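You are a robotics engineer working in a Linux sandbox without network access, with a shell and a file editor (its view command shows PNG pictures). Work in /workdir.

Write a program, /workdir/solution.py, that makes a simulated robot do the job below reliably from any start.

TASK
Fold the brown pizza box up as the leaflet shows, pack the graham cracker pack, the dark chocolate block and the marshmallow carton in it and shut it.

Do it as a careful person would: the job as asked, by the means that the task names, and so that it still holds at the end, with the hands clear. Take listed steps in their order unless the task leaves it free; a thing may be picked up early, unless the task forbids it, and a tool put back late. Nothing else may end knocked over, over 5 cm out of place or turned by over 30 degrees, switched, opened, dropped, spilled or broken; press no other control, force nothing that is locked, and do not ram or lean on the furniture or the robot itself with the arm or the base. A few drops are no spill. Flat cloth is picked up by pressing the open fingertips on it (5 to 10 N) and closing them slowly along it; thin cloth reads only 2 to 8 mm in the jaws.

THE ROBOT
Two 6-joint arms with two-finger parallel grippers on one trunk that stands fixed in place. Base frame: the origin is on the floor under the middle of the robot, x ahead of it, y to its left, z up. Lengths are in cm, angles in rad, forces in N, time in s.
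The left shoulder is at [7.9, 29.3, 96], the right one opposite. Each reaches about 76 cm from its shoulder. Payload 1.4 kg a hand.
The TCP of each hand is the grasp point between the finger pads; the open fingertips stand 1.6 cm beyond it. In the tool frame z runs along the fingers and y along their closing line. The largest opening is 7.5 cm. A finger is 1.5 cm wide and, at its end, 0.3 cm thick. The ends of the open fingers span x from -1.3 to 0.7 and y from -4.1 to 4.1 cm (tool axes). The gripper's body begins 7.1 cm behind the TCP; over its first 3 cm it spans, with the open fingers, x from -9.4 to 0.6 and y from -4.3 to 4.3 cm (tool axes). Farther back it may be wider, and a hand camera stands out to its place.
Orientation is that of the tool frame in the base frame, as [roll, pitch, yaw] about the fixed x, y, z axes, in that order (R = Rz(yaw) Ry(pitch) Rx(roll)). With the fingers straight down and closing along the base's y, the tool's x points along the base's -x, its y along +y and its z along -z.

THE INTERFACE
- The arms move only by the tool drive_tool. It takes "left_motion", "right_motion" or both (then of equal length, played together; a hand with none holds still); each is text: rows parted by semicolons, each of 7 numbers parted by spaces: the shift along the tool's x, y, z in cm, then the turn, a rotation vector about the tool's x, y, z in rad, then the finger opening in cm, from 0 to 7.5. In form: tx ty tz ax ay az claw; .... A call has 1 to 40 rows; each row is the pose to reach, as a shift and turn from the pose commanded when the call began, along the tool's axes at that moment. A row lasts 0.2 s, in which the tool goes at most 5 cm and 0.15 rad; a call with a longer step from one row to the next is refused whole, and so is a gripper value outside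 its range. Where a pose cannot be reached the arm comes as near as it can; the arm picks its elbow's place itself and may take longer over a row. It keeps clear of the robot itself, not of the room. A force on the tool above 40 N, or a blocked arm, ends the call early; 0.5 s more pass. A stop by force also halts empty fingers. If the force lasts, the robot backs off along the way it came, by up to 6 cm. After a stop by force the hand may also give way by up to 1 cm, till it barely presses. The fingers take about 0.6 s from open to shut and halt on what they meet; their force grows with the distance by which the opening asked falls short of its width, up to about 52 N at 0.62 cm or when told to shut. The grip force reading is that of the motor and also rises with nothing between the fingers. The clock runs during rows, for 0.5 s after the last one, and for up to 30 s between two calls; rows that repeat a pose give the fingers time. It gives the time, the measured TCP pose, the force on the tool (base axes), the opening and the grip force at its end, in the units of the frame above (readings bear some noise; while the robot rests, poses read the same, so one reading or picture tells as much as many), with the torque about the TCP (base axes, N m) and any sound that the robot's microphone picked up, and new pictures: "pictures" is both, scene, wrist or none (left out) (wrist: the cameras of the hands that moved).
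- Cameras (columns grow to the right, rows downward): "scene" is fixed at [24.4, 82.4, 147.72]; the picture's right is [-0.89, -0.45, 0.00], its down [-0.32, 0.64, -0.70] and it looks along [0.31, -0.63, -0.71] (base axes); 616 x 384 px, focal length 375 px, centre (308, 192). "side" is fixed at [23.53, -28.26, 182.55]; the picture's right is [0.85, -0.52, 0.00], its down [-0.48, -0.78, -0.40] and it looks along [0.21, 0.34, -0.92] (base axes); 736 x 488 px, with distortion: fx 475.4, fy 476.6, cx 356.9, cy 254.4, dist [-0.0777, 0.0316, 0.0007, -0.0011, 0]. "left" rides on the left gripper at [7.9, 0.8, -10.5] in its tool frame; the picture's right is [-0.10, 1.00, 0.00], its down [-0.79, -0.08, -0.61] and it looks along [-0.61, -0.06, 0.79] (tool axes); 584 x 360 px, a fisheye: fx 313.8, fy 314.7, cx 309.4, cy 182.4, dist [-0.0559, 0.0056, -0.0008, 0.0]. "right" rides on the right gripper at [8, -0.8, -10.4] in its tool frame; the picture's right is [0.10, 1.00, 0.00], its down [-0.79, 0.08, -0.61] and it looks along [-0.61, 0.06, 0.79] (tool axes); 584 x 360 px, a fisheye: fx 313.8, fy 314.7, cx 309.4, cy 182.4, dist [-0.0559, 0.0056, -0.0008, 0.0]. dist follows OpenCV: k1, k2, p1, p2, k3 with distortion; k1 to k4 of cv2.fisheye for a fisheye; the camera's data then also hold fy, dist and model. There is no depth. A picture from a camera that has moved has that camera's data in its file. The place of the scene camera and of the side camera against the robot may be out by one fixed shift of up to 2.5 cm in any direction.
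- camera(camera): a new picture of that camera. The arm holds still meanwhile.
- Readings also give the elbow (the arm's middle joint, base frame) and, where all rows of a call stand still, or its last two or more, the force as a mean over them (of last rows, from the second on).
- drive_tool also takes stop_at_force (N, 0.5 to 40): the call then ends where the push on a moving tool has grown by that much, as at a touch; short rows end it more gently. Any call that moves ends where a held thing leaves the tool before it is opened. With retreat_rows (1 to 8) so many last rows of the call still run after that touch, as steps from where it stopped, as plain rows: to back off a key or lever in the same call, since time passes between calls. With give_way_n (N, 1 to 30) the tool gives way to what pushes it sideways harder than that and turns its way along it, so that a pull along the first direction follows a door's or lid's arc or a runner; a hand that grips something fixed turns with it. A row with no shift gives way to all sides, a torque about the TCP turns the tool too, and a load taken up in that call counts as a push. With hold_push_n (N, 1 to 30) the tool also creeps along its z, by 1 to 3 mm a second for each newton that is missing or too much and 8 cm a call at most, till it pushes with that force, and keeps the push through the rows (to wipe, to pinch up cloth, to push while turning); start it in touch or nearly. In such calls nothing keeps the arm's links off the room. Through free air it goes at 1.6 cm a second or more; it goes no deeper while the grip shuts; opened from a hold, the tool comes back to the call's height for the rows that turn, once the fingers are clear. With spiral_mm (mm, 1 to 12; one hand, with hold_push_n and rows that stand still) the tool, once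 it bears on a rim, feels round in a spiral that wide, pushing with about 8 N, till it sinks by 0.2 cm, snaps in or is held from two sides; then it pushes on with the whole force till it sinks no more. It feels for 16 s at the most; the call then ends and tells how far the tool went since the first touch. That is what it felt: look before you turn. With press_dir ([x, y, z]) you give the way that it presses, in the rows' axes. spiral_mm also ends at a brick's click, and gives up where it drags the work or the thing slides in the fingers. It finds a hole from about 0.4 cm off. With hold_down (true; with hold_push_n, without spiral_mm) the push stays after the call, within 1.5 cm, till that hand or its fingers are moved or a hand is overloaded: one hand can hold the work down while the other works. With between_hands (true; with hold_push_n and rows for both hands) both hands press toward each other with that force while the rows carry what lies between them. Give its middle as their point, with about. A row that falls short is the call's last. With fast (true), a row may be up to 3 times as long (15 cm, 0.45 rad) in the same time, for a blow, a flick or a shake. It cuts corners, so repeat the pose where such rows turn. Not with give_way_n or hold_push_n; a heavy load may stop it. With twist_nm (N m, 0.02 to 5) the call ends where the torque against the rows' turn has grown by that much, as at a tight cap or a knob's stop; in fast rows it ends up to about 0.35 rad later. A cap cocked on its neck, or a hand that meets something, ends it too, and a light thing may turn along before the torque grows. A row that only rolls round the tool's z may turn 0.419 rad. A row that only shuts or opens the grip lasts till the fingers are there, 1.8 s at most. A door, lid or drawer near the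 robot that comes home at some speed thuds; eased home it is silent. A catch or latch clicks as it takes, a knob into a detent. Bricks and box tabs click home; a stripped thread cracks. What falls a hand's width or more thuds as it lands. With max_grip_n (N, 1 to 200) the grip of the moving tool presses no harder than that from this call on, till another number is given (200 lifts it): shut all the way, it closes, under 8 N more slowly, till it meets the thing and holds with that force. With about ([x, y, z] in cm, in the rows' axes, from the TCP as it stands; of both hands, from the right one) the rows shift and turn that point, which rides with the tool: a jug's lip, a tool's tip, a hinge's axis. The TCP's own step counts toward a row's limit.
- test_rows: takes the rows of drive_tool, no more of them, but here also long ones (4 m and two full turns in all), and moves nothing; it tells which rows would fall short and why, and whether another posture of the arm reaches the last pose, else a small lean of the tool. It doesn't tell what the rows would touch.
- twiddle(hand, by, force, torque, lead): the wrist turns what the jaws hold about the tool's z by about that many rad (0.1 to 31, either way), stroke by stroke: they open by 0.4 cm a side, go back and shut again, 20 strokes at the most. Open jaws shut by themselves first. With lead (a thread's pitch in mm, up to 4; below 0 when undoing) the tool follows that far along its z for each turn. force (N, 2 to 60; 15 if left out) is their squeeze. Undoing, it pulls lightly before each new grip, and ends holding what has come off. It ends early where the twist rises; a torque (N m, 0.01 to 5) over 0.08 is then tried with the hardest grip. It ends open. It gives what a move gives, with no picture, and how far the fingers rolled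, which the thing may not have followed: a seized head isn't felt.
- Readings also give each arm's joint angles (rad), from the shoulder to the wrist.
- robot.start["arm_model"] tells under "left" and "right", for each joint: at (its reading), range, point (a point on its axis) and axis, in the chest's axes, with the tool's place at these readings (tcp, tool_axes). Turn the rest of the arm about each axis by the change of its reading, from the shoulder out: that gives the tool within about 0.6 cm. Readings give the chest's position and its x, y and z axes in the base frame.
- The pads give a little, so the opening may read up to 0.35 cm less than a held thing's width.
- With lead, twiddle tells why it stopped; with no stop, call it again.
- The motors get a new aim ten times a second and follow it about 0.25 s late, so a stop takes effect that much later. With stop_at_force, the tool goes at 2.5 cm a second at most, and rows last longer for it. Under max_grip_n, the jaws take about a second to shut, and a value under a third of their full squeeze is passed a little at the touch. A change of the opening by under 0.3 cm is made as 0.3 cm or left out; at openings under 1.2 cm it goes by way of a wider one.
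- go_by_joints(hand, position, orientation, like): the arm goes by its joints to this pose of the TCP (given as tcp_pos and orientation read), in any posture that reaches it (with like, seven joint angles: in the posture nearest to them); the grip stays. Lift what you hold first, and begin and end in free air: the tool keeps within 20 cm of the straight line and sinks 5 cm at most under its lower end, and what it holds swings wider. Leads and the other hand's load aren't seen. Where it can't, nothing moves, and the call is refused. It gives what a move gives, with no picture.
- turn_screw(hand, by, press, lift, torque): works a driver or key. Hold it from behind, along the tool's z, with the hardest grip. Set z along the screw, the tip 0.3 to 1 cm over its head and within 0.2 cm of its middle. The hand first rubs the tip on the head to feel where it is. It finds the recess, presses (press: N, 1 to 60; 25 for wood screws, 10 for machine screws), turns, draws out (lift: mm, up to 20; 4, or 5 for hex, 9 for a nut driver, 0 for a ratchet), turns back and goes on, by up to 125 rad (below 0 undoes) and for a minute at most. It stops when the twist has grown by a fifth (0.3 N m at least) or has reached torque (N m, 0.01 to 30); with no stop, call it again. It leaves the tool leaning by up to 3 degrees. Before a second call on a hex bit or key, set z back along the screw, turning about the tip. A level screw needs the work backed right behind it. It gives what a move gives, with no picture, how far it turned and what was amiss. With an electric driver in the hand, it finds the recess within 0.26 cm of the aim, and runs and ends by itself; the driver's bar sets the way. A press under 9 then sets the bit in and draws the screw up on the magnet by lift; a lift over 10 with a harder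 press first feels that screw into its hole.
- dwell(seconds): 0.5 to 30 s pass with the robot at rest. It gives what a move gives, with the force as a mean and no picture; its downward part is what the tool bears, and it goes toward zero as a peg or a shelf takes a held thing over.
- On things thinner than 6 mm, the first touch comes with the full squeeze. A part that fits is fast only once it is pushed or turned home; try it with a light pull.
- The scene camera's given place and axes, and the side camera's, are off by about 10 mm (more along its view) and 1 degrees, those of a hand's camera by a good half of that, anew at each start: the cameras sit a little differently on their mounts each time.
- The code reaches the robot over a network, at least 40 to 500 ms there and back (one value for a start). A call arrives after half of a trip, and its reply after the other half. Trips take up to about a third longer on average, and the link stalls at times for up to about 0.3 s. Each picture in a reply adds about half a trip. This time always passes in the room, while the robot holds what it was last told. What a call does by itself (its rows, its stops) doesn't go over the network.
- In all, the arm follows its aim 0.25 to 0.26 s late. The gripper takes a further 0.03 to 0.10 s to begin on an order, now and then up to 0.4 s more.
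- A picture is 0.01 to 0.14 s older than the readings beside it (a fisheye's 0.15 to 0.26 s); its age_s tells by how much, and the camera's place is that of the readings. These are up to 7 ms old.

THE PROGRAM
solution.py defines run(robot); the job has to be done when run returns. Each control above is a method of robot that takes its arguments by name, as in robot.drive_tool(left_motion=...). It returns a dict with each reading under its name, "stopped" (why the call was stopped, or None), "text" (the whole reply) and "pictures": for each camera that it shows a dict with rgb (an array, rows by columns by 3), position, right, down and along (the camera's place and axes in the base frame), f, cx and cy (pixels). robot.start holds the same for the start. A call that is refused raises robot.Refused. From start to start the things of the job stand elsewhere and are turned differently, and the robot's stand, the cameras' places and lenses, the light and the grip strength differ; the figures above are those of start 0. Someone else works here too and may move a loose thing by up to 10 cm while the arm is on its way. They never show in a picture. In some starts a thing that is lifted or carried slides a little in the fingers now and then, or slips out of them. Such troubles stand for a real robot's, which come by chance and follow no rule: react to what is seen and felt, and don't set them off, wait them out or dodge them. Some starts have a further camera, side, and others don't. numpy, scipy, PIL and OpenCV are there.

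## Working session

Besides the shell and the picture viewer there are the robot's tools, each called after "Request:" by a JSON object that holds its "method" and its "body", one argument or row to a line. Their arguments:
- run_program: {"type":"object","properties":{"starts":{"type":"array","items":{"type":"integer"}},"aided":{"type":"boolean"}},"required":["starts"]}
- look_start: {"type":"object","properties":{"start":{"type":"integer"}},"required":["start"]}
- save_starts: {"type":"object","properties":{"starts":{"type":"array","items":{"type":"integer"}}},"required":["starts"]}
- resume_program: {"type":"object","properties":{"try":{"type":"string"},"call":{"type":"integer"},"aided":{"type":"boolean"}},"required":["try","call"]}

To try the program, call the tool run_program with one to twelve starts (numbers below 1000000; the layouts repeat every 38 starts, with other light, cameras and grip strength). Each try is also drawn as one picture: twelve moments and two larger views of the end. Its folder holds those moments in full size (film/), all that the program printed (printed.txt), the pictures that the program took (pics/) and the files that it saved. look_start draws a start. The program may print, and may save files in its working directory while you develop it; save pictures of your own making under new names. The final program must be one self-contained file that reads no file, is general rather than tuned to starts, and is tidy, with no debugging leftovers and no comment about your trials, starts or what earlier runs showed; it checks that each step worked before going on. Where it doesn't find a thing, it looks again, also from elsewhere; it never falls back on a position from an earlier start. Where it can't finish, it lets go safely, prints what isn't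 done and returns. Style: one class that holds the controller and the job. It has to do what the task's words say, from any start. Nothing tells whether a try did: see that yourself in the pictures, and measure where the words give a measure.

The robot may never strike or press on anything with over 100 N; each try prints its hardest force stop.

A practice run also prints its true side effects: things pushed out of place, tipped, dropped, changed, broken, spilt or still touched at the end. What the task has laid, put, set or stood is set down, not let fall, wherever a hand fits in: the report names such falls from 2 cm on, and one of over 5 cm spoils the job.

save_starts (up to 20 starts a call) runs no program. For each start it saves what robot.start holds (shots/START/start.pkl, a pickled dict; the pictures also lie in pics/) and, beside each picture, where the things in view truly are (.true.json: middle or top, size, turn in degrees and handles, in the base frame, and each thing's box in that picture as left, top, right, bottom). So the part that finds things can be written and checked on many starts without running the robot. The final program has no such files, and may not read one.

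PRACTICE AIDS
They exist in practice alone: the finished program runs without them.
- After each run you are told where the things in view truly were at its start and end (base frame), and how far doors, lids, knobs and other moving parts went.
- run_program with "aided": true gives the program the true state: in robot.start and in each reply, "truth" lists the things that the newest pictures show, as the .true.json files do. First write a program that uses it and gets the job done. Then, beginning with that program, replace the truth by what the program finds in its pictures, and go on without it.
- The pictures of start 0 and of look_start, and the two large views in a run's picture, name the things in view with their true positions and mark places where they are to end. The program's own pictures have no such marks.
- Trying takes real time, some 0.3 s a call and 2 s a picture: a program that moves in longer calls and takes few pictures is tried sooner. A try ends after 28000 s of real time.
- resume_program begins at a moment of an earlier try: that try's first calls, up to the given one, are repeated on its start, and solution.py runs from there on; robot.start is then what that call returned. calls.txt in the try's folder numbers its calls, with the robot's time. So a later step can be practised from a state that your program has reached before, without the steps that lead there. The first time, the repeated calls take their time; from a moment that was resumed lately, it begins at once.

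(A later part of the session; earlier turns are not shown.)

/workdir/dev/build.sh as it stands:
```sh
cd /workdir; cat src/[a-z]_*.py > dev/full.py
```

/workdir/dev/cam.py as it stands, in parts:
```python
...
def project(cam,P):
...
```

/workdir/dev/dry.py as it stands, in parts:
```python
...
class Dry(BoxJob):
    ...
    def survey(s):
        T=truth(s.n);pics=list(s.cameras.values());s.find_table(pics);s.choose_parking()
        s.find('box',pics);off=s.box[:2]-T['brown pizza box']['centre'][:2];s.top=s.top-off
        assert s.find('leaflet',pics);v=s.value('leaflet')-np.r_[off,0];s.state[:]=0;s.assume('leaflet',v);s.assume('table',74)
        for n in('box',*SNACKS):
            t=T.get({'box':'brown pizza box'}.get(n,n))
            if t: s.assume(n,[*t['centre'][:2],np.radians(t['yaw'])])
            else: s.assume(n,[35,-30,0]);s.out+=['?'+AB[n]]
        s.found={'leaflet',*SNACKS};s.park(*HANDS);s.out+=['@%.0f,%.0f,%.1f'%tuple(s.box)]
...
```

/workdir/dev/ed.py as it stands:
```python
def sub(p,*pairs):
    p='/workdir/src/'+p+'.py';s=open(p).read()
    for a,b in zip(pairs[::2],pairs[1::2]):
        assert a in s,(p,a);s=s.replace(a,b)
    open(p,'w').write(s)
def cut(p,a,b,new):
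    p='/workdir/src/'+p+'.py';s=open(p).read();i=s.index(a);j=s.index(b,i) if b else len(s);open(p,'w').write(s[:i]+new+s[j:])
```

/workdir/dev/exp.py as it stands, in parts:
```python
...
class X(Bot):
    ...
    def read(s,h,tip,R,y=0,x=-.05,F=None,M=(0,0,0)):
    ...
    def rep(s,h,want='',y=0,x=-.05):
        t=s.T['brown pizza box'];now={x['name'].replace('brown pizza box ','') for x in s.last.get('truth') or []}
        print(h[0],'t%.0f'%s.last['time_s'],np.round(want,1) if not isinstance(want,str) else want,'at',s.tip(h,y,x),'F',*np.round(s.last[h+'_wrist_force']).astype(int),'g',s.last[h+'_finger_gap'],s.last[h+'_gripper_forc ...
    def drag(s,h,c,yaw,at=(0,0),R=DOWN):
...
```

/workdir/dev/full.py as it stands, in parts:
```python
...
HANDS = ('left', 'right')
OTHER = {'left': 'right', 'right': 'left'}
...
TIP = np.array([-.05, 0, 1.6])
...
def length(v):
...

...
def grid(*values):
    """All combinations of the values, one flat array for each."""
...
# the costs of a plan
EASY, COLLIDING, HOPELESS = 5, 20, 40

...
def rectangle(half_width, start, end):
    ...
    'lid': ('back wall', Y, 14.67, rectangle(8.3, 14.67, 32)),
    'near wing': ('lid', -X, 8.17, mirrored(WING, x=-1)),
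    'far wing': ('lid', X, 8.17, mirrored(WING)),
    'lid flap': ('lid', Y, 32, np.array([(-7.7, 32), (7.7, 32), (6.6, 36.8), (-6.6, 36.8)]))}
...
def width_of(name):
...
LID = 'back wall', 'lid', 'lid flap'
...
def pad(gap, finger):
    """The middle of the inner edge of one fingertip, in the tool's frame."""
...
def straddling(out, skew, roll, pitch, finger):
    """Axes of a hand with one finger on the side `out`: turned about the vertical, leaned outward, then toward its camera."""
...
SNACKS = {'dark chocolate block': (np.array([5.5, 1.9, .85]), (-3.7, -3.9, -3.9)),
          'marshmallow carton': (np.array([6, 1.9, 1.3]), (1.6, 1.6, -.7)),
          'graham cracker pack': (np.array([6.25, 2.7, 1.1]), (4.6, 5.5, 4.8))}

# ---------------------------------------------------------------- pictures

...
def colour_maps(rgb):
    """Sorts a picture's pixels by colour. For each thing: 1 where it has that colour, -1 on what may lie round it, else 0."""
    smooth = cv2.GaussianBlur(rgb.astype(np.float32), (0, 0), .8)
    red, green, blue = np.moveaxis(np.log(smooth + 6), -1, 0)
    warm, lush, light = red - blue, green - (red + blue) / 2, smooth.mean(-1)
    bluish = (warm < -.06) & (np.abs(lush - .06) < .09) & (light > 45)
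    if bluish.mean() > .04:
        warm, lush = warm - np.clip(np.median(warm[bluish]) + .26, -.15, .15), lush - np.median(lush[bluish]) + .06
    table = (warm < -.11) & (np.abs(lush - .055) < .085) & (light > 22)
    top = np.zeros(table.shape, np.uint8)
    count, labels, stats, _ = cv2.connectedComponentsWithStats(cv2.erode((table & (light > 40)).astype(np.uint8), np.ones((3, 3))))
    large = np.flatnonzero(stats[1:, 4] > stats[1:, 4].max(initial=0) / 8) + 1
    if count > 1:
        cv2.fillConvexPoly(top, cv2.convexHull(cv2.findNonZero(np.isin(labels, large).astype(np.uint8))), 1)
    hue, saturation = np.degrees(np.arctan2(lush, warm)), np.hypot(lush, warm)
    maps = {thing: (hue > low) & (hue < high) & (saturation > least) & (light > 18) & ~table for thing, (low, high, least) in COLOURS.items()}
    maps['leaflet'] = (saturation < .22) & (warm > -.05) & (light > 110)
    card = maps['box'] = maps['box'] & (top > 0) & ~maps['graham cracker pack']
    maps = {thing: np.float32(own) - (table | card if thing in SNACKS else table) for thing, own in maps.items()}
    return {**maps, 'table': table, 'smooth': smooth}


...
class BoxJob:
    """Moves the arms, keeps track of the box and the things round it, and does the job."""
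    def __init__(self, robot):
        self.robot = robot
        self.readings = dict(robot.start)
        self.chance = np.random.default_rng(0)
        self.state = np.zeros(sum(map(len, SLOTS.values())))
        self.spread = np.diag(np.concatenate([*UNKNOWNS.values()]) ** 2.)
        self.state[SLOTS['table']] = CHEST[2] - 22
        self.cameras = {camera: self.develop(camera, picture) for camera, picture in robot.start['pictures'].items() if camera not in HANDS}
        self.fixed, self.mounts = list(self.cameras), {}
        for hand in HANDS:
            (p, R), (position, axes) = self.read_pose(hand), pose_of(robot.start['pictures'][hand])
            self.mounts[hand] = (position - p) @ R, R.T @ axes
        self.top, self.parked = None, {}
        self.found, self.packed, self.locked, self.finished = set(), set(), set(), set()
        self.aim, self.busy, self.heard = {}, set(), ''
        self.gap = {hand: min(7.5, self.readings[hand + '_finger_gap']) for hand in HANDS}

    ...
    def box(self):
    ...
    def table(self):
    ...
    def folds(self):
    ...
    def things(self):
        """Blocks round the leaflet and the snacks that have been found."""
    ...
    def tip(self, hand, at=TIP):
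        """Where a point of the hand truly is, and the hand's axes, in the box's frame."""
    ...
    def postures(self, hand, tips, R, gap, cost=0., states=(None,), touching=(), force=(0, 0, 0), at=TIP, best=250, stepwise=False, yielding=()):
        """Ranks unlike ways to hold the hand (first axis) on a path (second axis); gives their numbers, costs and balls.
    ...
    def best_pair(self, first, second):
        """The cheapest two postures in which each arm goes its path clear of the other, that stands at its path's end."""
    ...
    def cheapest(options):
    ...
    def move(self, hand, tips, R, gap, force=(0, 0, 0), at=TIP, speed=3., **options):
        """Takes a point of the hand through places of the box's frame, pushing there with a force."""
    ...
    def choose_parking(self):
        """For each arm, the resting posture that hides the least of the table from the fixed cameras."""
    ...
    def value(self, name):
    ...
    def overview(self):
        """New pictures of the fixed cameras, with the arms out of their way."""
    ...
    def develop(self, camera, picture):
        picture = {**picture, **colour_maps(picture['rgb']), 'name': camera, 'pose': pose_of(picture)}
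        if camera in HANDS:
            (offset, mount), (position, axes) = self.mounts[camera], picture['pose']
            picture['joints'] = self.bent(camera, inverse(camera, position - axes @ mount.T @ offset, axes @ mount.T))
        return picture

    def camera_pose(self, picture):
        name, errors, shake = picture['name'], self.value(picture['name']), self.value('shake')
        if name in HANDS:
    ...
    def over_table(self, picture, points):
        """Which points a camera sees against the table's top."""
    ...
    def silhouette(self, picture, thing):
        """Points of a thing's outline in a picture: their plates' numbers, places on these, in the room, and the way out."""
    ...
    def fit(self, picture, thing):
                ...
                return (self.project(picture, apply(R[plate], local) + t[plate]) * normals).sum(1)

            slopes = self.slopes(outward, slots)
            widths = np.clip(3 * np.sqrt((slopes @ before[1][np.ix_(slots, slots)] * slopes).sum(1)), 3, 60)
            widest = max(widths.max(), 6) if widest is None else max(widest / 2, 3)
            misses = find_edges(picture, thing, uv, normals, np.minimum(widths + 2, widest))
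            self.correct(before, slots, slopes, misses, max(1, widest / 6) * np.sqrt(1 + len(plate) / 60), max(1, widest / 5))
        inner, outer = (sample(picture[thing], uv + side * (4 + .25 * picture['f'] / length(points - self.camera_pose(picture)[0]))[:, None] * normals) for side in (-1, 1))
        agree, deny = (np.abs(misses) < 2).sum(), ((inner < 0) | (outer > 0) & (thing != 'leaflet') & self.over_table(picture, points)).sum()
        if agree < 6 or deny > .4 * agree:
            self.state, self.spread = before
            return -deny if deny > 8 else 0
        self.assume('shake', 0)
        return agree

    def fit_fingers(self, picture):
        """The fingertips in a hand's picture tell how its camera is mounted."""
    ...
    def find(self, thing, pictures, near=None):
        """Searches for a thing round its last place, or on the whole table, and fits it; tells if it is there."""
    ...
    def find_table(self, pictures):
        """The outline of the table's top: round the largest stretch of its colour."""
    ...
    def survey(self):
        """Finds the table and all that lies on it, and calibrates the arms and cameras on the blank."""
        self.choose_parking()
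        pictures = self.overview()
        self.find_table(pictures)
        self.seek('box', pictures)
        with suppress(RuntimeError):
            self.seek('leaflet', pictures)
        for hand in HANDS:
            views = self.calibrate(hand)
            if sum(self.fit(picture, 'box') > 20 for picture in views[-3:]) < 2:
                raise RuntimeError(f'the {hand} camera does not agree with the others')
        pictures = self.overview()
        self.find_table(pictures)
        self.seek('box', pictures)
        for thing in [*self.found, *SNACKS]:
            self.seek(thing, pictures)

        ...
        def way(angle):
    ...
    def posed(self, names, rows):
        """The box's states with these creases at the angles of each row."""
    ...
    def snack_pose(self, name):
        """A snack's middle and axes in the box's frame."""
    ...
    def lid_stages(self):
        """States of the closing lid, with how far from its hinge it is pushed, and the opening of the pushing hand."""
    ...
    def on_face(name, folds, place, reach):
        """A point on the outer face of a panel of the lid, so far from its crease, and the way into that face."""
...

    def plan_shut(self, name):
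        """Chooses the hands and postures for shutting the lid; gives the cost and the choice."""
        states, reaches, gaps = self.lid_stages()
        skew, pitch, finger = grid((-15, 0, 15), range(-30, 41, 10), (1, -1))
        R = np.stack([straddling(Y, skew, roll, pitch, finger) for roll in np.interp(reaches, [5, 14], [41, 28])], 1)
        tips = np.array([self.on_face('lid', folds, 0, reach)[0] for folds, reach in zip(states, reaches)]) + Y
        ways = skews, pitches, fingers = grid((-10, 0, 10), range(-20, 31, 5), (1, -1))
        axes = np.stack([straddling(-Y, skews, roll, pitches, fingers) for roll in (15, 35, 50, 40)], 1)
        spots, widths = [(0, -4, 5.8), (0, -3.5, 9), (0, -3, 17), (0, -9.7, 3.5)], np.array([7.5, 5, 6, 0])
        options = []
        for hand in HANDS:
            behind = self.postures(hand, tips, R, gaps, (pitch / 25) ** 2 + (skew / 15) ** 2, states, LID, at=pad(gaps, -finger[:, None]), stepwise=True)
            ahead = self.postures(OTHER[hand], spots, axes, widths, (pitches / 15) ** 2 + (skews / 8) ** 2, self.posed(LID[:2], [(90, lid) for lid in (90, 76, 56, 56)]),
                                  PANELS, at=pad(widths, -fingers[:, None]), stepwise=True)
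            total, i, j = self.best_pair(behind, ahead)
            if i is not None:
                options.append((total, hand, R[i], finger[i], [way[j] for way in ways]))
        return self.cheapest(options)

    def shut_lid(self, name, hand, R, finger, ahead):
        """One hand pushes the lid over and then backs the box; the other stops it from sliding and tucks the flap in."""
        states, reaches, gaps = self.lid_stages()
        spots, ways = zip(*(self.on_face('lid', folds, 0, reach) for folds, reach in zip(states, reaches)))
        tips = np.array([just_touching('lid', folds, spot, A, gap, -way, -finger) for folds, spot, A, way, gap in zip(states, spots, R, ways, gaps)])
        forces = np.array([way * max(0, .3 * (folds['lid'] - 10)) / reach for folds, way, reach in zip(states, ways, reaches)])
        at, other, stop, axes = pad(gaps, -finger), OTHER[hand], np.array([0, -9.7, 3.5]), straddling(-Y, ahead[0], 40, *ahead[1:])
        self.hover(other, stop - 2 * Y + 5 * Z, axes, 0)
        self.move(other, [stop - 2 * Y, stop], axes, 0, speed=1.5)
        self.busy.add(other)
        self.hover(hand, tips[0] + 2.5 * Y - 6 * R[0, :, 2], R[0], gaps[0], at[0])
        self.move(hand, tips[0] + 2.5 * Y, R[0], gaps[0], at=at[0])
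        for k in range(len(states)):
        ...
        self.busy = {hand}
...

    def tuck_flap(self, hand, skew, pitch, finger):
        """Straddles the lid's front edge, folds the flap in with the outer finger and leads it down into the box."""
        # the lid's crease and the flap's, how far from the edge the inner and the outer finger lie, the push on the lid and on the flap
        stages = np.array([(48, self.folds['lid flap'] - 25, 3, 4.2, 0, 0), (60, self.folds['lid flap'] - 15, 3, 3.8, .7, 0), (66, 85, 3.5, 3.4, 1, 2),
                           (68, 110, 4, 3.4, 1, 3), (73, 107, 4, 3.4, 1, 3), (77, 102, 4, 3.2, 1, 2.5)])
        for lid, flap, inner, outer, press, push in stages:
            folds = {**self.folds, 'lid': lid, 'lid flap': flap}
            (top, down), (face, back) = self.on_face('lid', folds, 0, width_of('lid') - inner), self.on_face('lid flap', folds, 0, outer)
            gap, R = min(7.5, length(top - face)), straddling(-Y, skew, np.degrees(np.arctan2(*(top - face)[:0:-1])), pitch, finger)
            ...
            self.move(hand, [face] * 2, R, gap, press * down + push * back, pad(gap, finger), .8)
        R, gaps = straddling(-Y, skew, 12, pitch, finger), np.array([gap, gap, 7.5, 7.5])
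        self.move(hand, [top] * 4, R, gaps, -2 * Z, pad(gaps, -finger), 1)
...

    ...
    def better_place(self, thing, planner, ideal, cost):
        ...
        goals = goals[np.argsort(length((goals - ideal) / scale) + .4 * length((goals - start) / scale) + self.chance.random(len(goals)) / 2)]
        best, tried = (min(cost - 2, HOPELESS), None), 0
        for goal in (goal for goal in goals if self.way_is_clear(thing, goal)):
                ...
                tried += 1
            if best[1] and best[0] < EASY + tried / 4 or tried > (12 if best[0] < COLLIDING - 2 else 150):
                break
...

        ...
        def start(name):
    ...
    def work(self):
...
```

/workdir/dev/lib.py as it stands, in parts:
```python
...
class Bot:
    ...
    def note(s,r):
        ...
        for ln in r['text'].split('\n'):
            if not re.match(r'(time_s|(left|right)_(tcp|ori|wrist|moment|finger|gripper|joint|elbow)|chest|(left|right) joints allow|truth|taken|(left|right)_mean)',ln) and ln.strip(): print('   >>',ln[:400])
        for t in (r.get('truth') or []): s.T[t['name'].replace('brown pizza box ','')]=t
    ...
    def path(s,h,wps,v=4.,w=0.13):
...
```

```bash
cd /workdir; python3 - <<'E'
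import sys
sys.path.insert(0,'dev')
from ed import *
cut('j_shut',"    def plan_shut(","    def shut_lid(",'''    def tuck_stages(self):
        """States of the lid as its flap is tucked in: where the inner and the outer finger lie, the hand's roll and the push."""
        # the lid's crease and the flap's, how far from the edge the inner and the outer finger lie, the push on the lid and on the flap
        rest = min(self.folds['lid flap'], 72)
        stages = np.array([(48, rest - 25, 3, 4.2, 0, 0), (60, rest - 15, 3, 3.8, .7, 0), (66, 85, 3.5, 3.4, 1, 2),
                           (68, 110, 4, 3.4, 1, 3), (73, 107, 4, 3.4, 1, 3), (77, 102, 4, 3.2, 1, 2.5)])
        states = self.posed(LID, np.c_[np.full(len(stages), 90), stages[:, :2]])
        tops, downs = map(np.array, zip(*(self.on_face('lid', folds, 0, width_of('lid') - inner) for folds, inner in zip(states, stages[:, 2]))))
        faces, backs = map(np.array, zip(*(self.on_face('lid flap', folds, 0, outer) for folds, outer in zip(states, stages[:, 3]))))
        return states, tops, faces, np.degrees(np.arctan2(*(tops - faces).T[:0:-1])), stages[:, 4:5] * downs + stages[:, 5:] * backs

    def plan_shut(self, name):
        """Chooses the hands and postures for shutting the lid; gives the cost and the choice."""
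        states, reaches, gaps = self.lid_stages()
        skew, pitch, finger = grid((-15, 0, 15), range(-30, 41, 10), (1, -1))
        R = np.stack([straddling(Y, skew, roll, pitch, finger) for roll in np.interp(reaches, [5, 14], [41, 28])], 1)
        tips = np.array([self.on_face(name, folds, 0, reach)[0] for folds, reach in zip(states, reaches)]) + Y
        tucked, tops, _, rolls, _ = self.tuck_stages()
        ways = skews, pitches, fingers = grid((-10, 0, 10), range(-20, 31, 5), (1, -1))
        axes = np.stack([straddling(-Y, skews, roll, pitches, fingers) for roll in (12, *rolls, 40)], 1)
        spots, widths = np.r_[[(0, -4, 5.8)], tops, [(0, -9.7, 3.5)]], np.r_[7.5, [5.5] * len(tops), 0]
        options = []
        for hand in HANDS:
            behind = self.postures(hand, tips, R, gaps, (pitch / 25) ** 2 + (skew / 15) ** 2, states, LID, at=pad(gaps, -finger[:, None]), stepwise=True)
            ahead = self.postures(OTHER[hand], spots, axes, widths, (pitches / 15) ** 2 + (skews / 8) ** 2, [{**tucked[0], name: 90}, *tucked, tucked[0]],
                                  PANELS, at=pad(widths, -fingers[:, None]), stepwise=True)
            total, i, j = self.best_pair(behind, ahead)
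            if i is not None:
                options.append((total, hand, R[i], finger[i], [way[j] for way in ways]))
        return self.cheapest(options)

''')
cut('j_shut',"    def tuck_flap(","        R, gaps = straddling(-Y, skew, 12",'''    def tuck_flap(self, hand, skew, pitch, finger):
        """Straddles the lid's front edge, folds the flap in with the outer finger and leads it down into the box."""
        for top, face, roll, force in zip(*self.tuck_stages()[1:]):
            gap, R = min(7.5, length(top - face)), straddling(-Y, skew, roll, pitch, finger)
            if not force.any():
                self.hover(hand, top - 3 * R[:, 2], R, gap, pad(gap, -finger))
            self.move(hand, [face] * 2, R, gap, force, pad(gap, finger), .8)
''')
sub('a_head',"EASY, COLLIDING, HOPELESS = 5,","EASY, COLLIDING, HOPELESS = 6,")
sub('k_job',"min(cost - 2, HOPELESS)","min(cost - 3, HOPELESS)","EASY + tried / 4","EASY - 2 + tried / 3")
E
bash dev/build.sh
cat > dev/aid.py <<'E'
import sys,os,pickle,re,time,traceback,importlib
for k in('OMP_NUM_THREADS','OPENBLAS_NUM_THREADS'): os.environ[k]='1'
from full import *
np.set_printoptions(precision=1,suppress=True,linewidth=200)
TN={n:'brown pizza box '+n.replace('near','left').replace('far','right').replace('wing','lid wing') for n in PANELS}
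AB={n:''.join(w[0] for w in n.split()) for n in [*PANELS,*SNACKS,'box','leaflet']};AB['far wing']='fW';AB['near wing']='nW'
class Aid(BoxJob):
    """the job, logged against the truth; can go on from a saved moment"""
    KEEP=('robot','saved','log','mv','until')
    def __init__(s,robot,run=None,n0=0,until=None):
        s.log=open('log.txt','w',buffering=1);s.mv=open('moves.txt','w',buffering=1);s.saved={};s.until=until;s.robot=robot
        if run:
            s.__dict__.update(pickle.load(open('/workdir/runs/%s/state%d.pkl'%(run,n0),'rb')))
            s.cameras={h:{**c,'table':np.zeros(c['shape'],bool)} for h,c in s.cameras.items()}
        else:
            s.nc=0;s.T={};s.TT={};s.take(robot.start);BoxJob.__init__(s,robot)
        s.t0=time.time()
    def say(s,*a): print('#%d'%s.nc,*a,file=s.log);print('#%d'%s.nc,*a,file=s.mv)
    def take(s,r):
        for t in (r.get('truth') or []): s.T[t['name']]=t;s.TT[t['name']]=s.nc
    def call(s,control,**a):
        try: r=BoxJob.call(s,control,**a)
        finally: s.nc+=1
        for ln in r['text'].split('\n'):
            if not re.match(r'(time_s|(left|right)_(tcp|ori|wrist|moment|finger|gripper|joint|elbow)|chest|(left|right) joints allow|truth|taken|(left|right)_mean)',ln) and ln.strip(): s.say('  >>',ln[:200])
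        s.take(r);return r
    def save(s):
        d={k:v for k,v in s.__dict__.items() if k not in s.KEEP}
        d['cameras']={h:{**{k:v for k,v in c.items() if np.ndim(v) <2 or k=='pose'},'shape':c['table'].shape} if 0 else {**{k:v for k,v in c.items() if not(isinstance(v,np.ndarray) and v.size>100)},'shape':c['table'].shape} for h,c in s.cameras.items()}
        d['readings']={k:v for k,v in s.readings.items() if k not in('pictures','truth')}
        pickle.dump(d,open('state%d.pkl'%s.nc,'wb'))
    def true(s):
        t=s.T.get('brown pizza box')
        if not t: return ''
        return '%.1f %.1f y%.0f t%.0f '%(*t['centre'][:2],t['yaw'],t['tilt'])+' '.join(f"{AB[n]}={s.T[TN[n]]['now']:.0f}" for n in PANELS if TN[n] in s.T and abs(s.T[TN[n]]['now'])>.5)
    def errs(s):
        t=s.T.get('brown pizza box')
        if not t: return 'est %s '%s.box+' '.join('%s=%.0f'%(AB[n],a) for n,a in s.folds.items() if a)
        o='e[%.1f %.1f %.1f]'%(*(s.box[:2]-t['centre'][:2]),np.degrees(s.box[2])-t['yaw'])
        o+=''.join(' %s%+.0f'%(AB[n],s.folds[n]-s.T[TN[n]]['now']) for n in PANELS if TN[n] in s.T and abs(s.folds[n]-s.T[TN[n]]['now'])>3)
        for n in SNACKS:
            if n in s.found and n in s.T:
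                e=s.value(n)[:2]-s.T[n]['centre'][:2]-(s.box[:2]-t['centre'][:2]);a=(np.degrees(s.value(n)[2])-s.T[n]['yaw']+90)%180-90
                if length(e)>.8 or abs(a)>5: o+=' %s%s%.0f'%(AB[n],e,a)
        return o
    def drive(s,h,q,*a,**k):
        try: BoxJob.drive(s,h,q,*a,**k)
        finally:
            f=sys._getframe(1)
            while f.f_code.co_name in('move','press'): f=f.f_back
            at=sys._getframe(1).f_locals.get('at',TIP);at=np.reshape(at,(-1,3))[-1];want=sys._getframe(1).f_locals.get('tips')
            if f.f_code.co_name!='travel': print('#%d'%s.nc,h[0],f.f_code.co_name,'' if want is None else np.reshape(want,(-1,3))[-1],'at',s.tip(h,at)[0],'F',*np.round(s.readings[h+'_wrist_force']).astype(int),'g%.1f'%s.readings[h+'_finger_gap'],'|',s.true(),file=s.mv)
    def picture(s,c):
        p=BoxJob.picture(s,c);p['nc']=s.nc;return p
    def hover(s,h,*a,**k):
        b=s.box
        try: BoxJob.hover(s,h,*a,**k)
        finally: print('#%d'%s.nc,h[0],'glance',s.lastfit,(s.box-b)*[1,1,57],s.errs(),file=s.mv)
    def fit(s,p,t):
        s.lastfit=BoxJob.fit(s,p,t);s.__dict__.setdefault('fits',[]).append(int(s.lastfit));return s.lastfit
    def observe(s,*a):
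        s.fits=[]
        try: BoxJob.observe(s,*a)
        finally: s.say('  seen',s.errs(),s.fits if len(s.fits)>12 or min(s.fits,default=0)<0 else '','|',s.true());s.save()
    def survey(s):
        s.fits=[]
        try: BoxJob.survey(s)
        finally: s.say('survey',s.errs(),'z%.2f'%s.table,s.fits,'|',s.true());s.save()
    def locate(s,n):
        s.fits=[]
        try: BoxJob.locate(s,n);s.say('  located',AB[n],n in s.packed,s.snack_pose(n)[0],s.errs(),s.fits,'tilt',s.T.get(n,{}).get('tilt'))
        finally: s.save()
    def arrange(s,t,planner,ideal):
        def p():
            r=planner();s.cost=r[0];return r
        return BoxJob.arrange(s,t,p,ideal)
    def attempt(s,action,*a):
        if s.until and s.until in action.__name__+' '+a[0]: raise KeyboardInterrupt
        s.say('%s %s'%(action.__name__,AB[a[0]]),*([a[1],a[2]] if action.__name__=='slide' else ['c%.0f'%getattr(s,'cost',0),a[1][0]]),'t=%.0f/%.0f'%(s.readings['time_s'],time.time()-s.t0))
        def run(*a):
            try: action(*a)
            except RuntimeError as e: s.say('  TROUBLE',e,[f.name+':%d'%f.lineno for f in traceback.extract_tb(e.__traceback__)[1:4]],'|',s.true());raise
        BoxJob.attempt(s,run,*a)
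    def go(s):
        try: s.work()
        except KeyboardInterrupt: pass
        except Exception: s.say(traceback.format_exc()[-900:])
        s.say('END t=%.0f/%.0f'%(s.readings['time_s'],time.time()-s.t0),len(s.finished),'|',s.true())
E
cat > dev/last.sh <<'E'
# usage: last.sh [run prefix] [file] [from] [to]
d=$(ls -d /workdir/runs/${1}* | tail -1); python3 - $d/${2:-log}.txt ${3:-0} ${4:-99999} <<'P'
import sys,re
prev={}
for ln in open(sys.argv[1]):
    ln=ln.rstrip()
    if '|' in ln:
        a,b=ln.rsplit('|',1);w=b.split();cur={'box':' '.join(w[:4]),**dict(x.split('=') for x in w[4:])}
        ch=[(v if k=='box' else k+'='+v) for k,v in cur.items() if prev.get(k)!=v]+[k+'=0' for k in prev if k not in cur];prev=cur
        ln=a+'| '+' '.join(ch)
    m=re.match(r'#(\d+)',ln)
    if m and not int(sys.argv[2])<=int(m[1])<=int(sys.argv[3]): continue
    print(re.sub(r'\[ +','[',re.sub(r' +',' ',ln)).replace('-0.0','0').replace('. ',' ').replace('.]',']')[:230])
P
E
cat > solution.py <<'E'
import sys
sys.path.insert(0,'/workdir/dev')
from aid import *
def run(robot):
    Aid(robot,until='start_flap').go()
E
export OMP_NUM_THREADS=1 OPENBLAS_NUM_THREADS=1; (timeout 570 python3 dev/dry.py 1 & timeout 570 python3 dev/dry.py 20; wait) 2>&1 | cut -c1-500
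```

```text
20 27s @45,22,-0.1 [>38,20,0.0] [>42,11,0.0] [>44,11,0.6]
1 30s @34,9,0.2 [>40,8,0.0] raise:fs=8 [>46,8,0.6]
```

Request:
{"method": "run_program", "body": {
  "starts": [0,7],
  "aided": true
}}

```text
start 0: the program ran to its end; ended at 87 s after 42 calls; force stops 0; side effects: none; picture: runs/072_start0/film.png
truly, at the start (base frame, cm): brown pizza box middle [53.1, 22.7, 74.1], turned 26.0 degrees; graham cracker pack middle [43.5, -20.8, 75.1], turned 113.0 degrees; brown pizza box inside top [53.0, 22.9, 74.3], turned 26.0 degrees; dark chocolate block middle [57.6, -28.4, 74.8], turned 78.0 degrees; marshmallow carton middle [62.4, -11.9, 75.3], turned -113.0 degrees; brown pizza box left side middle [42.8, 17.8, 74.1], turned to -0.0 degrees (shut 90.0, open 0.0); brown pizza box left back ear middle [37.7, 28.3, 74.1], turned to 0.0 degrees (shut 90.0, open 0.0); brown pizza box left front ear middle [48.0, 7.2, 74.1], turned to -0.0 degrees (shut 90.0, open 0.0); brown pizza box back wall middle [47.9, 33.5, 74.1], turned to -0.0 degrees (shut 90.0, open 0.0); brown pizza box front wall middle [58.3, 12.0, 74.1], turned to -0.0 degrees (shut 90.0, open 0.0); brown pizza box left lid wing middle [33.5, 39.5, 74.1], turned to 0.0 degrees (shut 90.0, open 0.0); brown pizza box wall top middle [59.7, 9.2, 74.1], turned to -0.0 degrees (shut 90.0, open 0.0); brown pizza box inner wall middle [61.0, 6.5, 74.1], turned to -0.0 degrees (shut 90.0, open 0.0); brown pizza box lid middle [42.9, 43.7, 74.1], turned to 0.0 degrees (shut 90.0, open 0.0); brown pizza box right side middle [63.4, 27.7, 74.1], turned to -0.0 degrees (shut 90.0, open 0.0); brown pizza box right back ear middle [58.2, 38.3, 74.1], turned to 0.0 degrees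 (shut 90.0, open 0.0)
truly, at the end (base frame, cm): brown pizza box middle [53.1, 22.7, 74.1], turned 26.0 degrees; graham cracker pack middle [43.5, -20.8, 75.1], turned 113.0 degrees; brown pizza box inside top [53.0, 22.9, 74.3], turned 26.0 degrees; dark chocolate block middle [57.6, -28.4, 74.8], turned 78.0 degrees; marshmallow carton middle [62.4, -11.9, 75.3], turned -113.0 degrees; brown pizza box left lid wing middle [33.5, 39.5, 74.1], turned to 0.0 degrees (shut 90.0, open 0.0); brown pizza box left back ear middle [37.7, 28.3, 74.1], turned to 0.0 degrees (shut 90.0, open 0.0); brown pizza box lid flap middle [38.2, 53.6, 74.1], turned to 0.0 degrees (shut 90.0, open 0.0); brown pizza box lid middle [42.9, 43.7, 74.1], turned to 0.0 degrees (shut 90.0, open 0.0); brown pizza box back wall middle [47.9, 33.5, 74.1], turned to -0.0 degrees (shut 90.0, open 0.0)
truly, parts that move: brown pizza box left side turns from 90 (shut) to 0 (open) degrees: -0 at the start, -0 to -0 on the way, -0 at the end; brown pizza box left back ear turns from 90 (shut) to 0 (open) degrees: 0 at the start, 0 to 0 on the way, 0 at the end; brown pizza box left front ear turns from 90 (shut) to 0 (open) degrees: -0 at the start, -0 to -0 on the way, -0 at the end; brown pizza box back wall turns from 90 (shut) to 0 (open) degrees: -0 at the start, -0 to -0 on the way, -0 at the end; brown pizza box front wall turns from 90 (shut) to 0 (open) degrees: -0 at the start, -0 to -0 on the way, -0 at the end; brown pizza box left lid wing turns from 90 (shut) to 0 (open) degrees: 0 at the start, 0 to 0 on the way, 0 at the end; brown pizza box wall top turns from 90 (shut) to 0 (open) degrees: -0 at the start, -0 to -0 on the way, -0 at the end; brown pizza box inner wall turns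 from 90 (shut) to 0 (open) degrees: -0 at the start, -0 to -0 on the way, -0 at the end

start 7: the program ran to its end; ended at 84 s after 43 calls; force stops 0; side effects: none; picture: runs/072_start7/film.png
truly, at the start (base frame, cm): brown pizza box middle [30.1, 7.0, 74.1], turned 30.0 degrees; graham cracker pack middle [25.4, -20.9, 75.1], turned 174.0 degrees; brown pizza box inside top [30.0, 7.2, 74.3], turned 30.0 degrees; dark chocolate block middle [37.8, -36.0, 74.8], turned 140.0 degrees; marshmallow carton middle [49.3, -13.9, 75.3], turned -168.0 degrees; brown pizza box left side middle [20.2, 1.4, 74.1], turned to 0.0 degrees (shut 90.0, open 0.0); brown pizza box left front ear middle [26.0, -8.8, 74.1], turned to -0.0 degrees (shut 90.0, open 0.0); brown pizza box back wall middle [24.2, 17.4, 74.1], turned to -0.0 degrees (shut 90.0, open 0.0); brown pizza box inner wall middle [39.0, -8.6, 74.1], turned to -0.0 degrees (shut 90.0, open 0.0); brown pizza box left back ear middle [14.4, 11.6, 74.1], turned to 0.0 degrees (shut 90.0, open 0.0); brown pizza box front wall middle [36.0, -3.3, 74.1], turned to -0.0 degrees (shut 90.0, open 0.0); brown pizza box wall top middle [37.5, -6.0, 74.1], turned to -0.0 degrees (shut 90.0, open 0.0); brown pizza box right side middle [40.0, 12.7, 74.1], turned to -0.0 degrees (shut 90.0, open 0.0); brown pizza box right back ear middle [34.2, 22.9, 74.1], turned to 0.0 degrees (shut 90.0, open 0.0); brown pizza box right front ear middle [45.8, 2.5, 74.1], turned to -0.0 degrees (shut 90.0, open 0.0); brown pizza box lid middle [18.5, 27.3, 74.1], turned to -0.0 degrees (shut 90.0, open 0.0)
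truly, at the end (base frame, cm): brown pizza box middle [30.1, 7.0, 74.1], turned 30.0 degrees; graham cracker pack middle [25.4, -20.9, 75.1], turned 174.0 degrees; brown pizza box inside top [30.0, 7.2, 74.3], turned 30.0 degrees; dark chocolate block middle [37.8, -36.0, 74.8], turned 140.0 degrees; marshmallow carton middle [49.3, -13.9, 75.3], turned -168.0 degrees; brown pizza box lid flap middle [13.1, 36.8, 74.1], turned to 0.0 degrees (shut 90.0, open 0.0); brown pizza box right lid wing middle [27.4, 32.7, 74.1], turned to 0.0 degrees (shut 90.0, open 0.0); brown pizza box lid middle [18.5, 27.3, 74.1], turned to -0.0 degrees (shut 90.0, open 0.0); brown pizza box right back ear middle [34.2, 22.9, 74.1], turned to 0.0 degrees (shut 90.0, open 0.0); brown pizza box left lid wing middle [9.4, 22.5, 74.1], turned to 0.0 degrees (shut 90.0, open 0.0); brown pizza box back wall middle [24.2, 17.4, 74.1], turned to -0.0 degrees (shut 90.0, open 0.0); brown pizza box left front ear middle [26.0, -8.8, 74.1], turned to -0.0 degrees (shut 90.0, open 0.0)
truly, parts that move: brown pizza box left side turns from 90 (shut) to 0 (open) degrees: 0 at the start, 0 to 0 on the way, 0 at the end; brown pizza box left front ear turns from 90 (shut) to 0 (open) degrees: -0 at the start, -0 to -0 on the way, -0 at the end; brown pizza box back wall turns from 90 (shut) to 0 (open) degrees: -0 at the start, -0 to -0 on the way, -0 at the end; brown pizza box inner wall turns from 90 (shut) to 0 (open) degrees: -0 at the start, -0 to -0 on the way, -0 at the end; brown pizza box left back ear turns from 90 (shut) to 0 (open) degrees: 0 at the start, 0 to 0 on the way, 0 at the end; brown pizza box front wall turns from 90 (shut) to 0 (open) degrees: -0 at the start, -0 to -0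 on the way, -0 at the end; brown pizza box wall top turns from 90 (shut) to 0 (open) degrees: -0 at the start, -0 to -0 on the way, -0 at the end; brown pizza box right side turns from 90 (shut) to 0 (open) degrees: -0 at the start, -0 to -0 on the way, -0 at the end
```

```bash
cd /workdir; bash dev/last.sh 072_start0; bash dev/last.sh 072_start7; ls -l --time-style=full-iso runs/072*/{solution.py,log.txt} | cut -c25-; du -sh runs/072*; df -h /workdir | tail -1; ls runs/072_start0/pics | head -4
```

```text
#42 survey e[0.8 0.2 -0.2] z74.22 [238, 238, 123, 135, 186, 87, 90, 107, 132, 177, 216, 150, 174, 216, 151, 197, 121, 103, 106, 149, 109, 186, 101, 107, 187, 101, 239, 238, 122, 139, 40, 48, 51, 52, 38, 39] | 53.1 22.7 y26 t0
#42 END t=86/70 1 | 
#43 survey e[0.4 0.3 0] z74.01 [163, 163, 86, 158, 111, 117, 76, -33, -108, 107, 150, -121, 110, 152, -121, 137, 42, 78, 60, 72, 97, 134, 134, 97, 134, 134, 167, 163, 87, 159, 0, 46, 38, 48, 38, 30] | 30.1 7.0 y30 t0
#43 END t=83/69 1 | 
 265 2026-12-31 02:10:12.116170178 +0000 runs/072_start0/log.txt
 118 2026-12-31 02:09:01.626625866 +0000 runs/072_start0/solution.py
 258 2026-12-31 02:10:11.176170139 +0000 runs/072_start7/log.txt
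 118 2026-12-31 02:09:01.725402126 +0000 runs/072_start7/solution.py
13M	runs/072_start0
13M	runs/072_start7
/dev/vda        252G  2.3G   79G   3% /
000_left.json
000_left.png
000_right.json
000_right.png
```

```bash
cd /workdir; ls runs/072_start7/pics | grep png | tr '\n' ' '; cat runs/072_start7/pics/*_left.json | tail -c 500; cat > dev/rp.py <<'E'
import sys,glob,json,os;sys.path.insert(0,'/workdir/dev')
from aid import *
from cam import start
def load(run,n):
    f=glob.glob('/workdir/runs/%s*/pics/%03d_*.png'%(run,n))
    if not f: return None
    f=f[0];d=json.load(open(f[:-3]+'json'));d['rgb']=cv2.imread(f)[...,::-1].copy();return f[:-4].split('_')[-1],d
def pics(b,run,lo,hi):
    o=[]
    for n in range(lo,hi+1):
        r=load(run,n)
        if r: o.append({**b.develop(*r),'nc':n})
    return o
def restore(run,n):
    b=BoxJob.__new__(BoxJob);b.__dict__.update(pickle.load(open(glob.glob('/workdir/runs/%s*/state%d.pkl'%(run,n))[0],'rb')));return b
def draw(b,p,things=('box',),maps=None,size=(584,360),crop=None):
    im=p['rgb'].copy()
    if maps: im=np.where(p[maps][...,None]>0,im,np.where(p[maps][...,None]<0,im*[.5,.5,1.2],im*[.3,.8,.3])).clip(0,255).astype(np.uint8)
    k=1
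    if crop:
        u,v=b.project(p,np.r_[b.value(things[0])[:2],b.table]).astype(int);w=int(crop*584/360);im=np.pad(im,((400,400),(400,400),(0,0)))[v+400-crop:v+400+crop,u+400-w:u+400+w];o=np.array([u-w,v-crop])
    else: o=0
    k=np.array(size)/im.shape[1::-1];im=cv2.resize(im,size,interpolation=cv2.INTER_AREA if k[0]<1 else cv2.INTER_CUBIC)
    for t in things:
        for u in b.project(p,b.silhouette(p,t)[2]): cv2.circle(im,tuple(int(x) for x in (u-o+.5)*k),1,(255,0,0),-1)
    cv2.putText(im,'%s %s'%(p.get('nc',''),p['name']),(3,14),0,.5,(255,255,0),1)
    return im
def sheet(ims,cols=3):
    ims=list(ims);ims+=[ims[0]*0]*(-len(ims)%cols)
    cv2.imwrite('/workdir/view/b.png',np.vstack([np.hstack(ims[i:i+cols]) for i in range(0,len(ims),cols)])[...,::-1])
E
cat > dev/t43.py <<'E'
from rp import *
b=restore('072_start7',43)
P=pics(b,'072_start7',1,43)
sheet([draw(b,p,maps='box',size=(390,240)) for p in P if p['name']=='left']+[draw(b,P[0],maps='box',size=(390,240))])
print(b.value('left'),b.value('left')[:6]*57,b.value('right')[:6]*57)
E
cd dev; python3 t43.py
```

```text
000_left.png 000_right.png 000_scene.png 000_side.png 006_scene.png 007_side.png 010_left.png 012_left.png 016_left.png 018_left.png 021_left.png 023_left.png 026_left.png 028_left.png 032_right.png 035_right.png 037_right.png 040_right.png 043_right.png 045_right.png 048_right.png 050_right.png 053_scene.png 054_side.png ], "right": [0.3798, 0.7652, -0.52], "down": [0.7922, 0.0212, 0.6098], "along": [0.4777, -0.6435, -0.5982], "f": 313.8, "cx": 309.4, "cy": 182.4, "fy": 314.7, "dist": [-0.0559, 0.0056, -0.0008, 0.0], "model": "fisheye", "age_s": 0.18}{"position": [12.52, 9.3, 97.5], "right": [0.0439, 0.9951, 0.0882], "down": [0.6359, -0.0959, 0.7657], "along": [0.7705, 0.0224, -0.6371], "f": 313.8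, "cx": 309.4, "cy": 182.4, "fy": 314.7, "dist": [-0.0559, 0.0056, -0.0008, 0.0], "model": "fisheye", "age_s": 0.182}[ 0.   0.   0.   0.  -0.   0.  -0.1  0.1  0.3  0.  -0.   0.  -0.1  1.1  1.   0.  -0.   0. ] [ 0.2  0.2  0.5  1.1 -1.   2.5] [ 0.4  0.8  0.5 -2.3  1.2  3.4]
```

View /workdir/view/b.png

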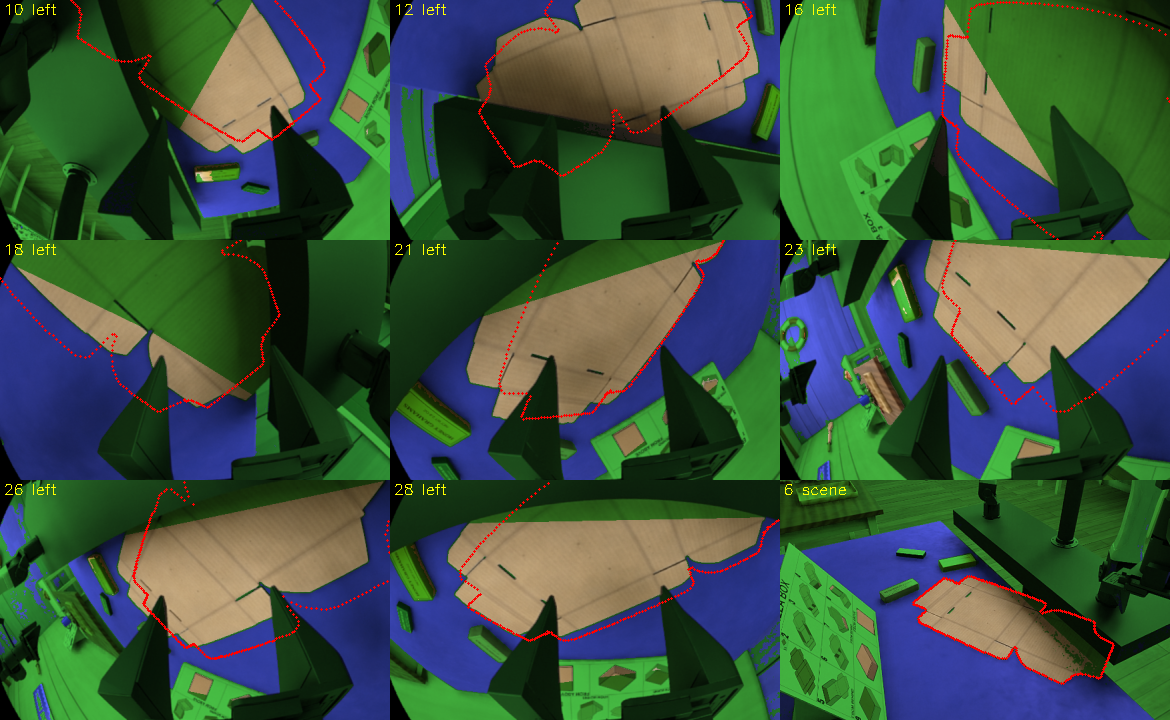

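```bash
cd /workdir; python3 - <<'E'
import sys
sys.path.insert(0,'dev')
from ed import *
cut('b_view',"    top = np.zeros(table.shape","    hue, saturation","")
sub('b_view',"maps['box'] & (top > 0) & ~maps","maps['box'] & ~maps")
sub('d_see',"axes @ mount.T))\n        return picture","""axes @ mount.T))
        border = np.linspace(self.top, np.roll(self.top, -1, 0), 20, axis=1).reshape(-1, 2)
        border = self.project(picture, np.c_[border, np.full(len(border), self.table)]).astype(np.int32)
        picture['box'] *= cv2.fillPoly(np.uint8(picture['table']), [border], 1)
        return picture""",
" & (thing != 'leaflet') & self.over_table(picture, points))"," & (thing != 'leaflet'))",
"""        self.choose_parking()
        pictures = self.overview()
        self.find_table(pictures)
""","""        self.choose_parking()
        self.find_table(self.cameras.values())
        pictures = self.overview()
""")
sub('c_rig',"        self.cameras = {camera","        self.top = rectangle(80, 17, 110)[::-1, ::-1]\n        self.cameras = {camera","self.top, self.parked = None, {}","self.parked = {}")
E
bash dev/build.sh; cat > dev/t43.py <<'E'
from rp import *
run,n=sys.argv[1],int(sys.argv[2])
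class F: start=start(int(run.split('start')[1]))
b=BoxJob(F);b.find_table(b.cameras.values());P=pics(b,run,1,n)
fx=[p for p in P if p['name'] not in HANDS][:2];b.find('box',fx);ims=[]
for p in P:
    if p['name'] in HANDS:
        p=b.develop(p['name'],p);b.readings[p['name']+'_finger_gap']=7.5;b.fit_fingers(p);k=b.fit(p,'box');print(p['nc'],k,end='; ')
        if p['name']==sys.argv[3]: ims+=[draw(b,p,maps='box',size=(390,240))]
sheet(ims)
for h in HANDS: print(b.value(h)*np.r_[[57]*6,[1]*3,[57]*3,[1]*3,[57]*3])
E
cd dev; python3 t43.py 072_start7 60 left
```

```text
Traceback (most recent call last):
  File "/workdir/dev/t43.py", line 3, in <module>
    class F: start=start(int(run.split('start')[1]))
  File "/workdir/dev/t43.py", line 3, in F
    class F: start=start(int(run.split('start')[1]))
                   ~~~~~^^^^^^^^^^^^^^^^^^^^^^^^^^^^
  File "/workdir/dev/cam.py", line 21, in start
    def start(s): return pickle.load(open(f'shots/{s}/start.pkl','rb'))
                                     ~~~~^^^^^^^^^^^^^^^^^^^^^^^^^^^^^
FileNotFoundError: [Errno 2] No such file or directory: 'shots/7/start.pkl'
```

View /workdir/view/b.png

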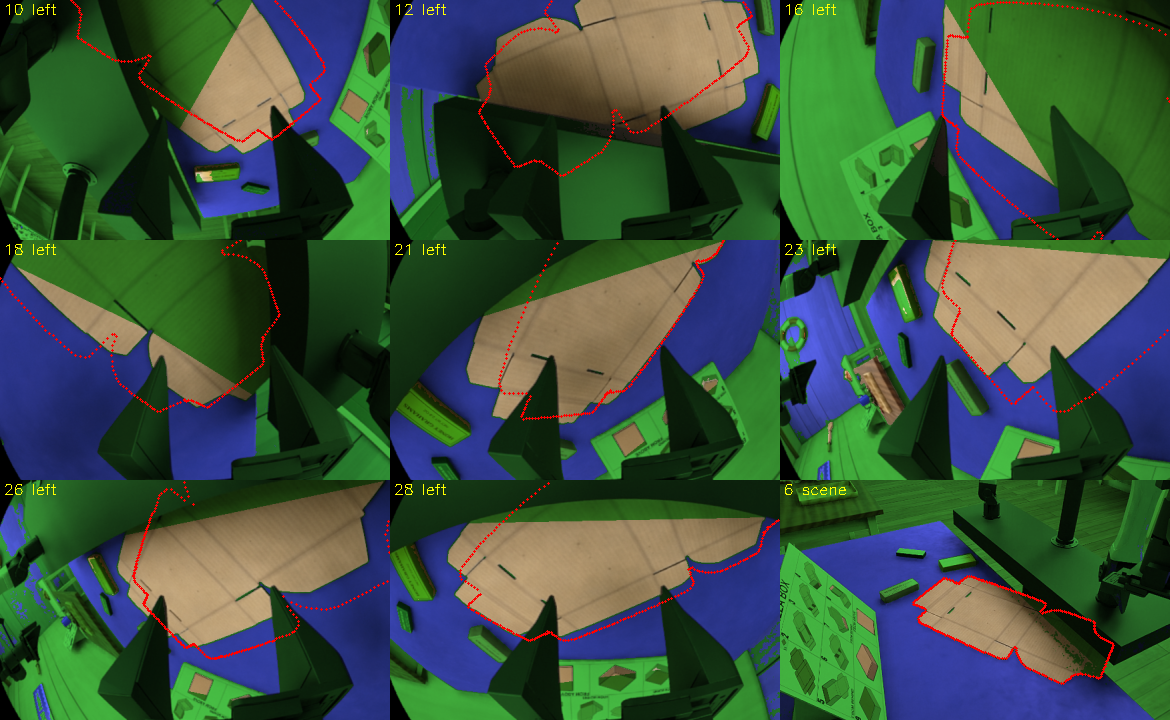

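```bash
cd /workdir; sed -i "s#f'shots/#f'/workdir/shots/#" dev/cam.py; python3 - <<'E'
p='dev/aid.py';s=open(p).read()
s=s.replace("p=BoxJob.picture(s,c);p['nc']=s.nc;return p","p=BoxJob.picture(s,c);p['nc']=s.nc;print(s.nc,c,*p.get('joints',[]),file=open('taken.txt','a'));return p")
open(p,'w').write(s)
p='dev/rp.py';s=open(p).read()
a=s.index("def load");b=s.index("def restore")
s=s[:a]+'''def pics(b,run,lo,hi):
    d=sorted(glob.glob('/workdir/runs/%s*'%run))[-1];b.aim={};o=[]
    F=[f for f in sorted(glob.glob(d+'/pics/*.png'),key=lambda f:int(os.path.basename(f).split('_')[0])) if '/000_' not in f]
    L=[l.split() for l in open(d+'/taken.txt')] if os.path.exists(d+'/taken.txt') else [[k+1,f[:-4].split('_')[-1]] for k,f in enumerate(F)]
    for f,l in zip(F[-len(L):],L):
        if lo<=int(l[0])<=hi:
            assert f.endswith(l[1]+'.png')
            p=json.load(open(f[:-3]+'json'));p['rgb']=cv2.imread(f)[...,::-1].copy();p={**b.develop(l[1],p),'nc':int(l[0])}
            if l[2:]: p['joints']=np.array(l[2:],float)
            o.append(p)
    return o
'''+s[b:]
open(p,'w').write(s)
E
cd dev; python3 t43.py 072_start7 60 left
```

```text
3 116; 4 113; 5 87; 6 -35; 7 -111; 8 108; 9 138; 10 -119; 11 125; 12 58; 13 78; 14 57; 15 93; 16 95; 17 134; 18 136; [-0.1  1.  -1.4  2.8 -1.3  2.2 -0.2  0.2  0.1  0.6 -2.6  0.3 -0.2  1.   1.   0.2  0.3  0.8]
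[ 0.4  0.5  0.5 -2.2  1.2  3.5 -0.2  0.2  0.3 -0.6 -0.8 -0.1 -1.5 -0.3  1.2 -0.5 -0.5  0.1]
```

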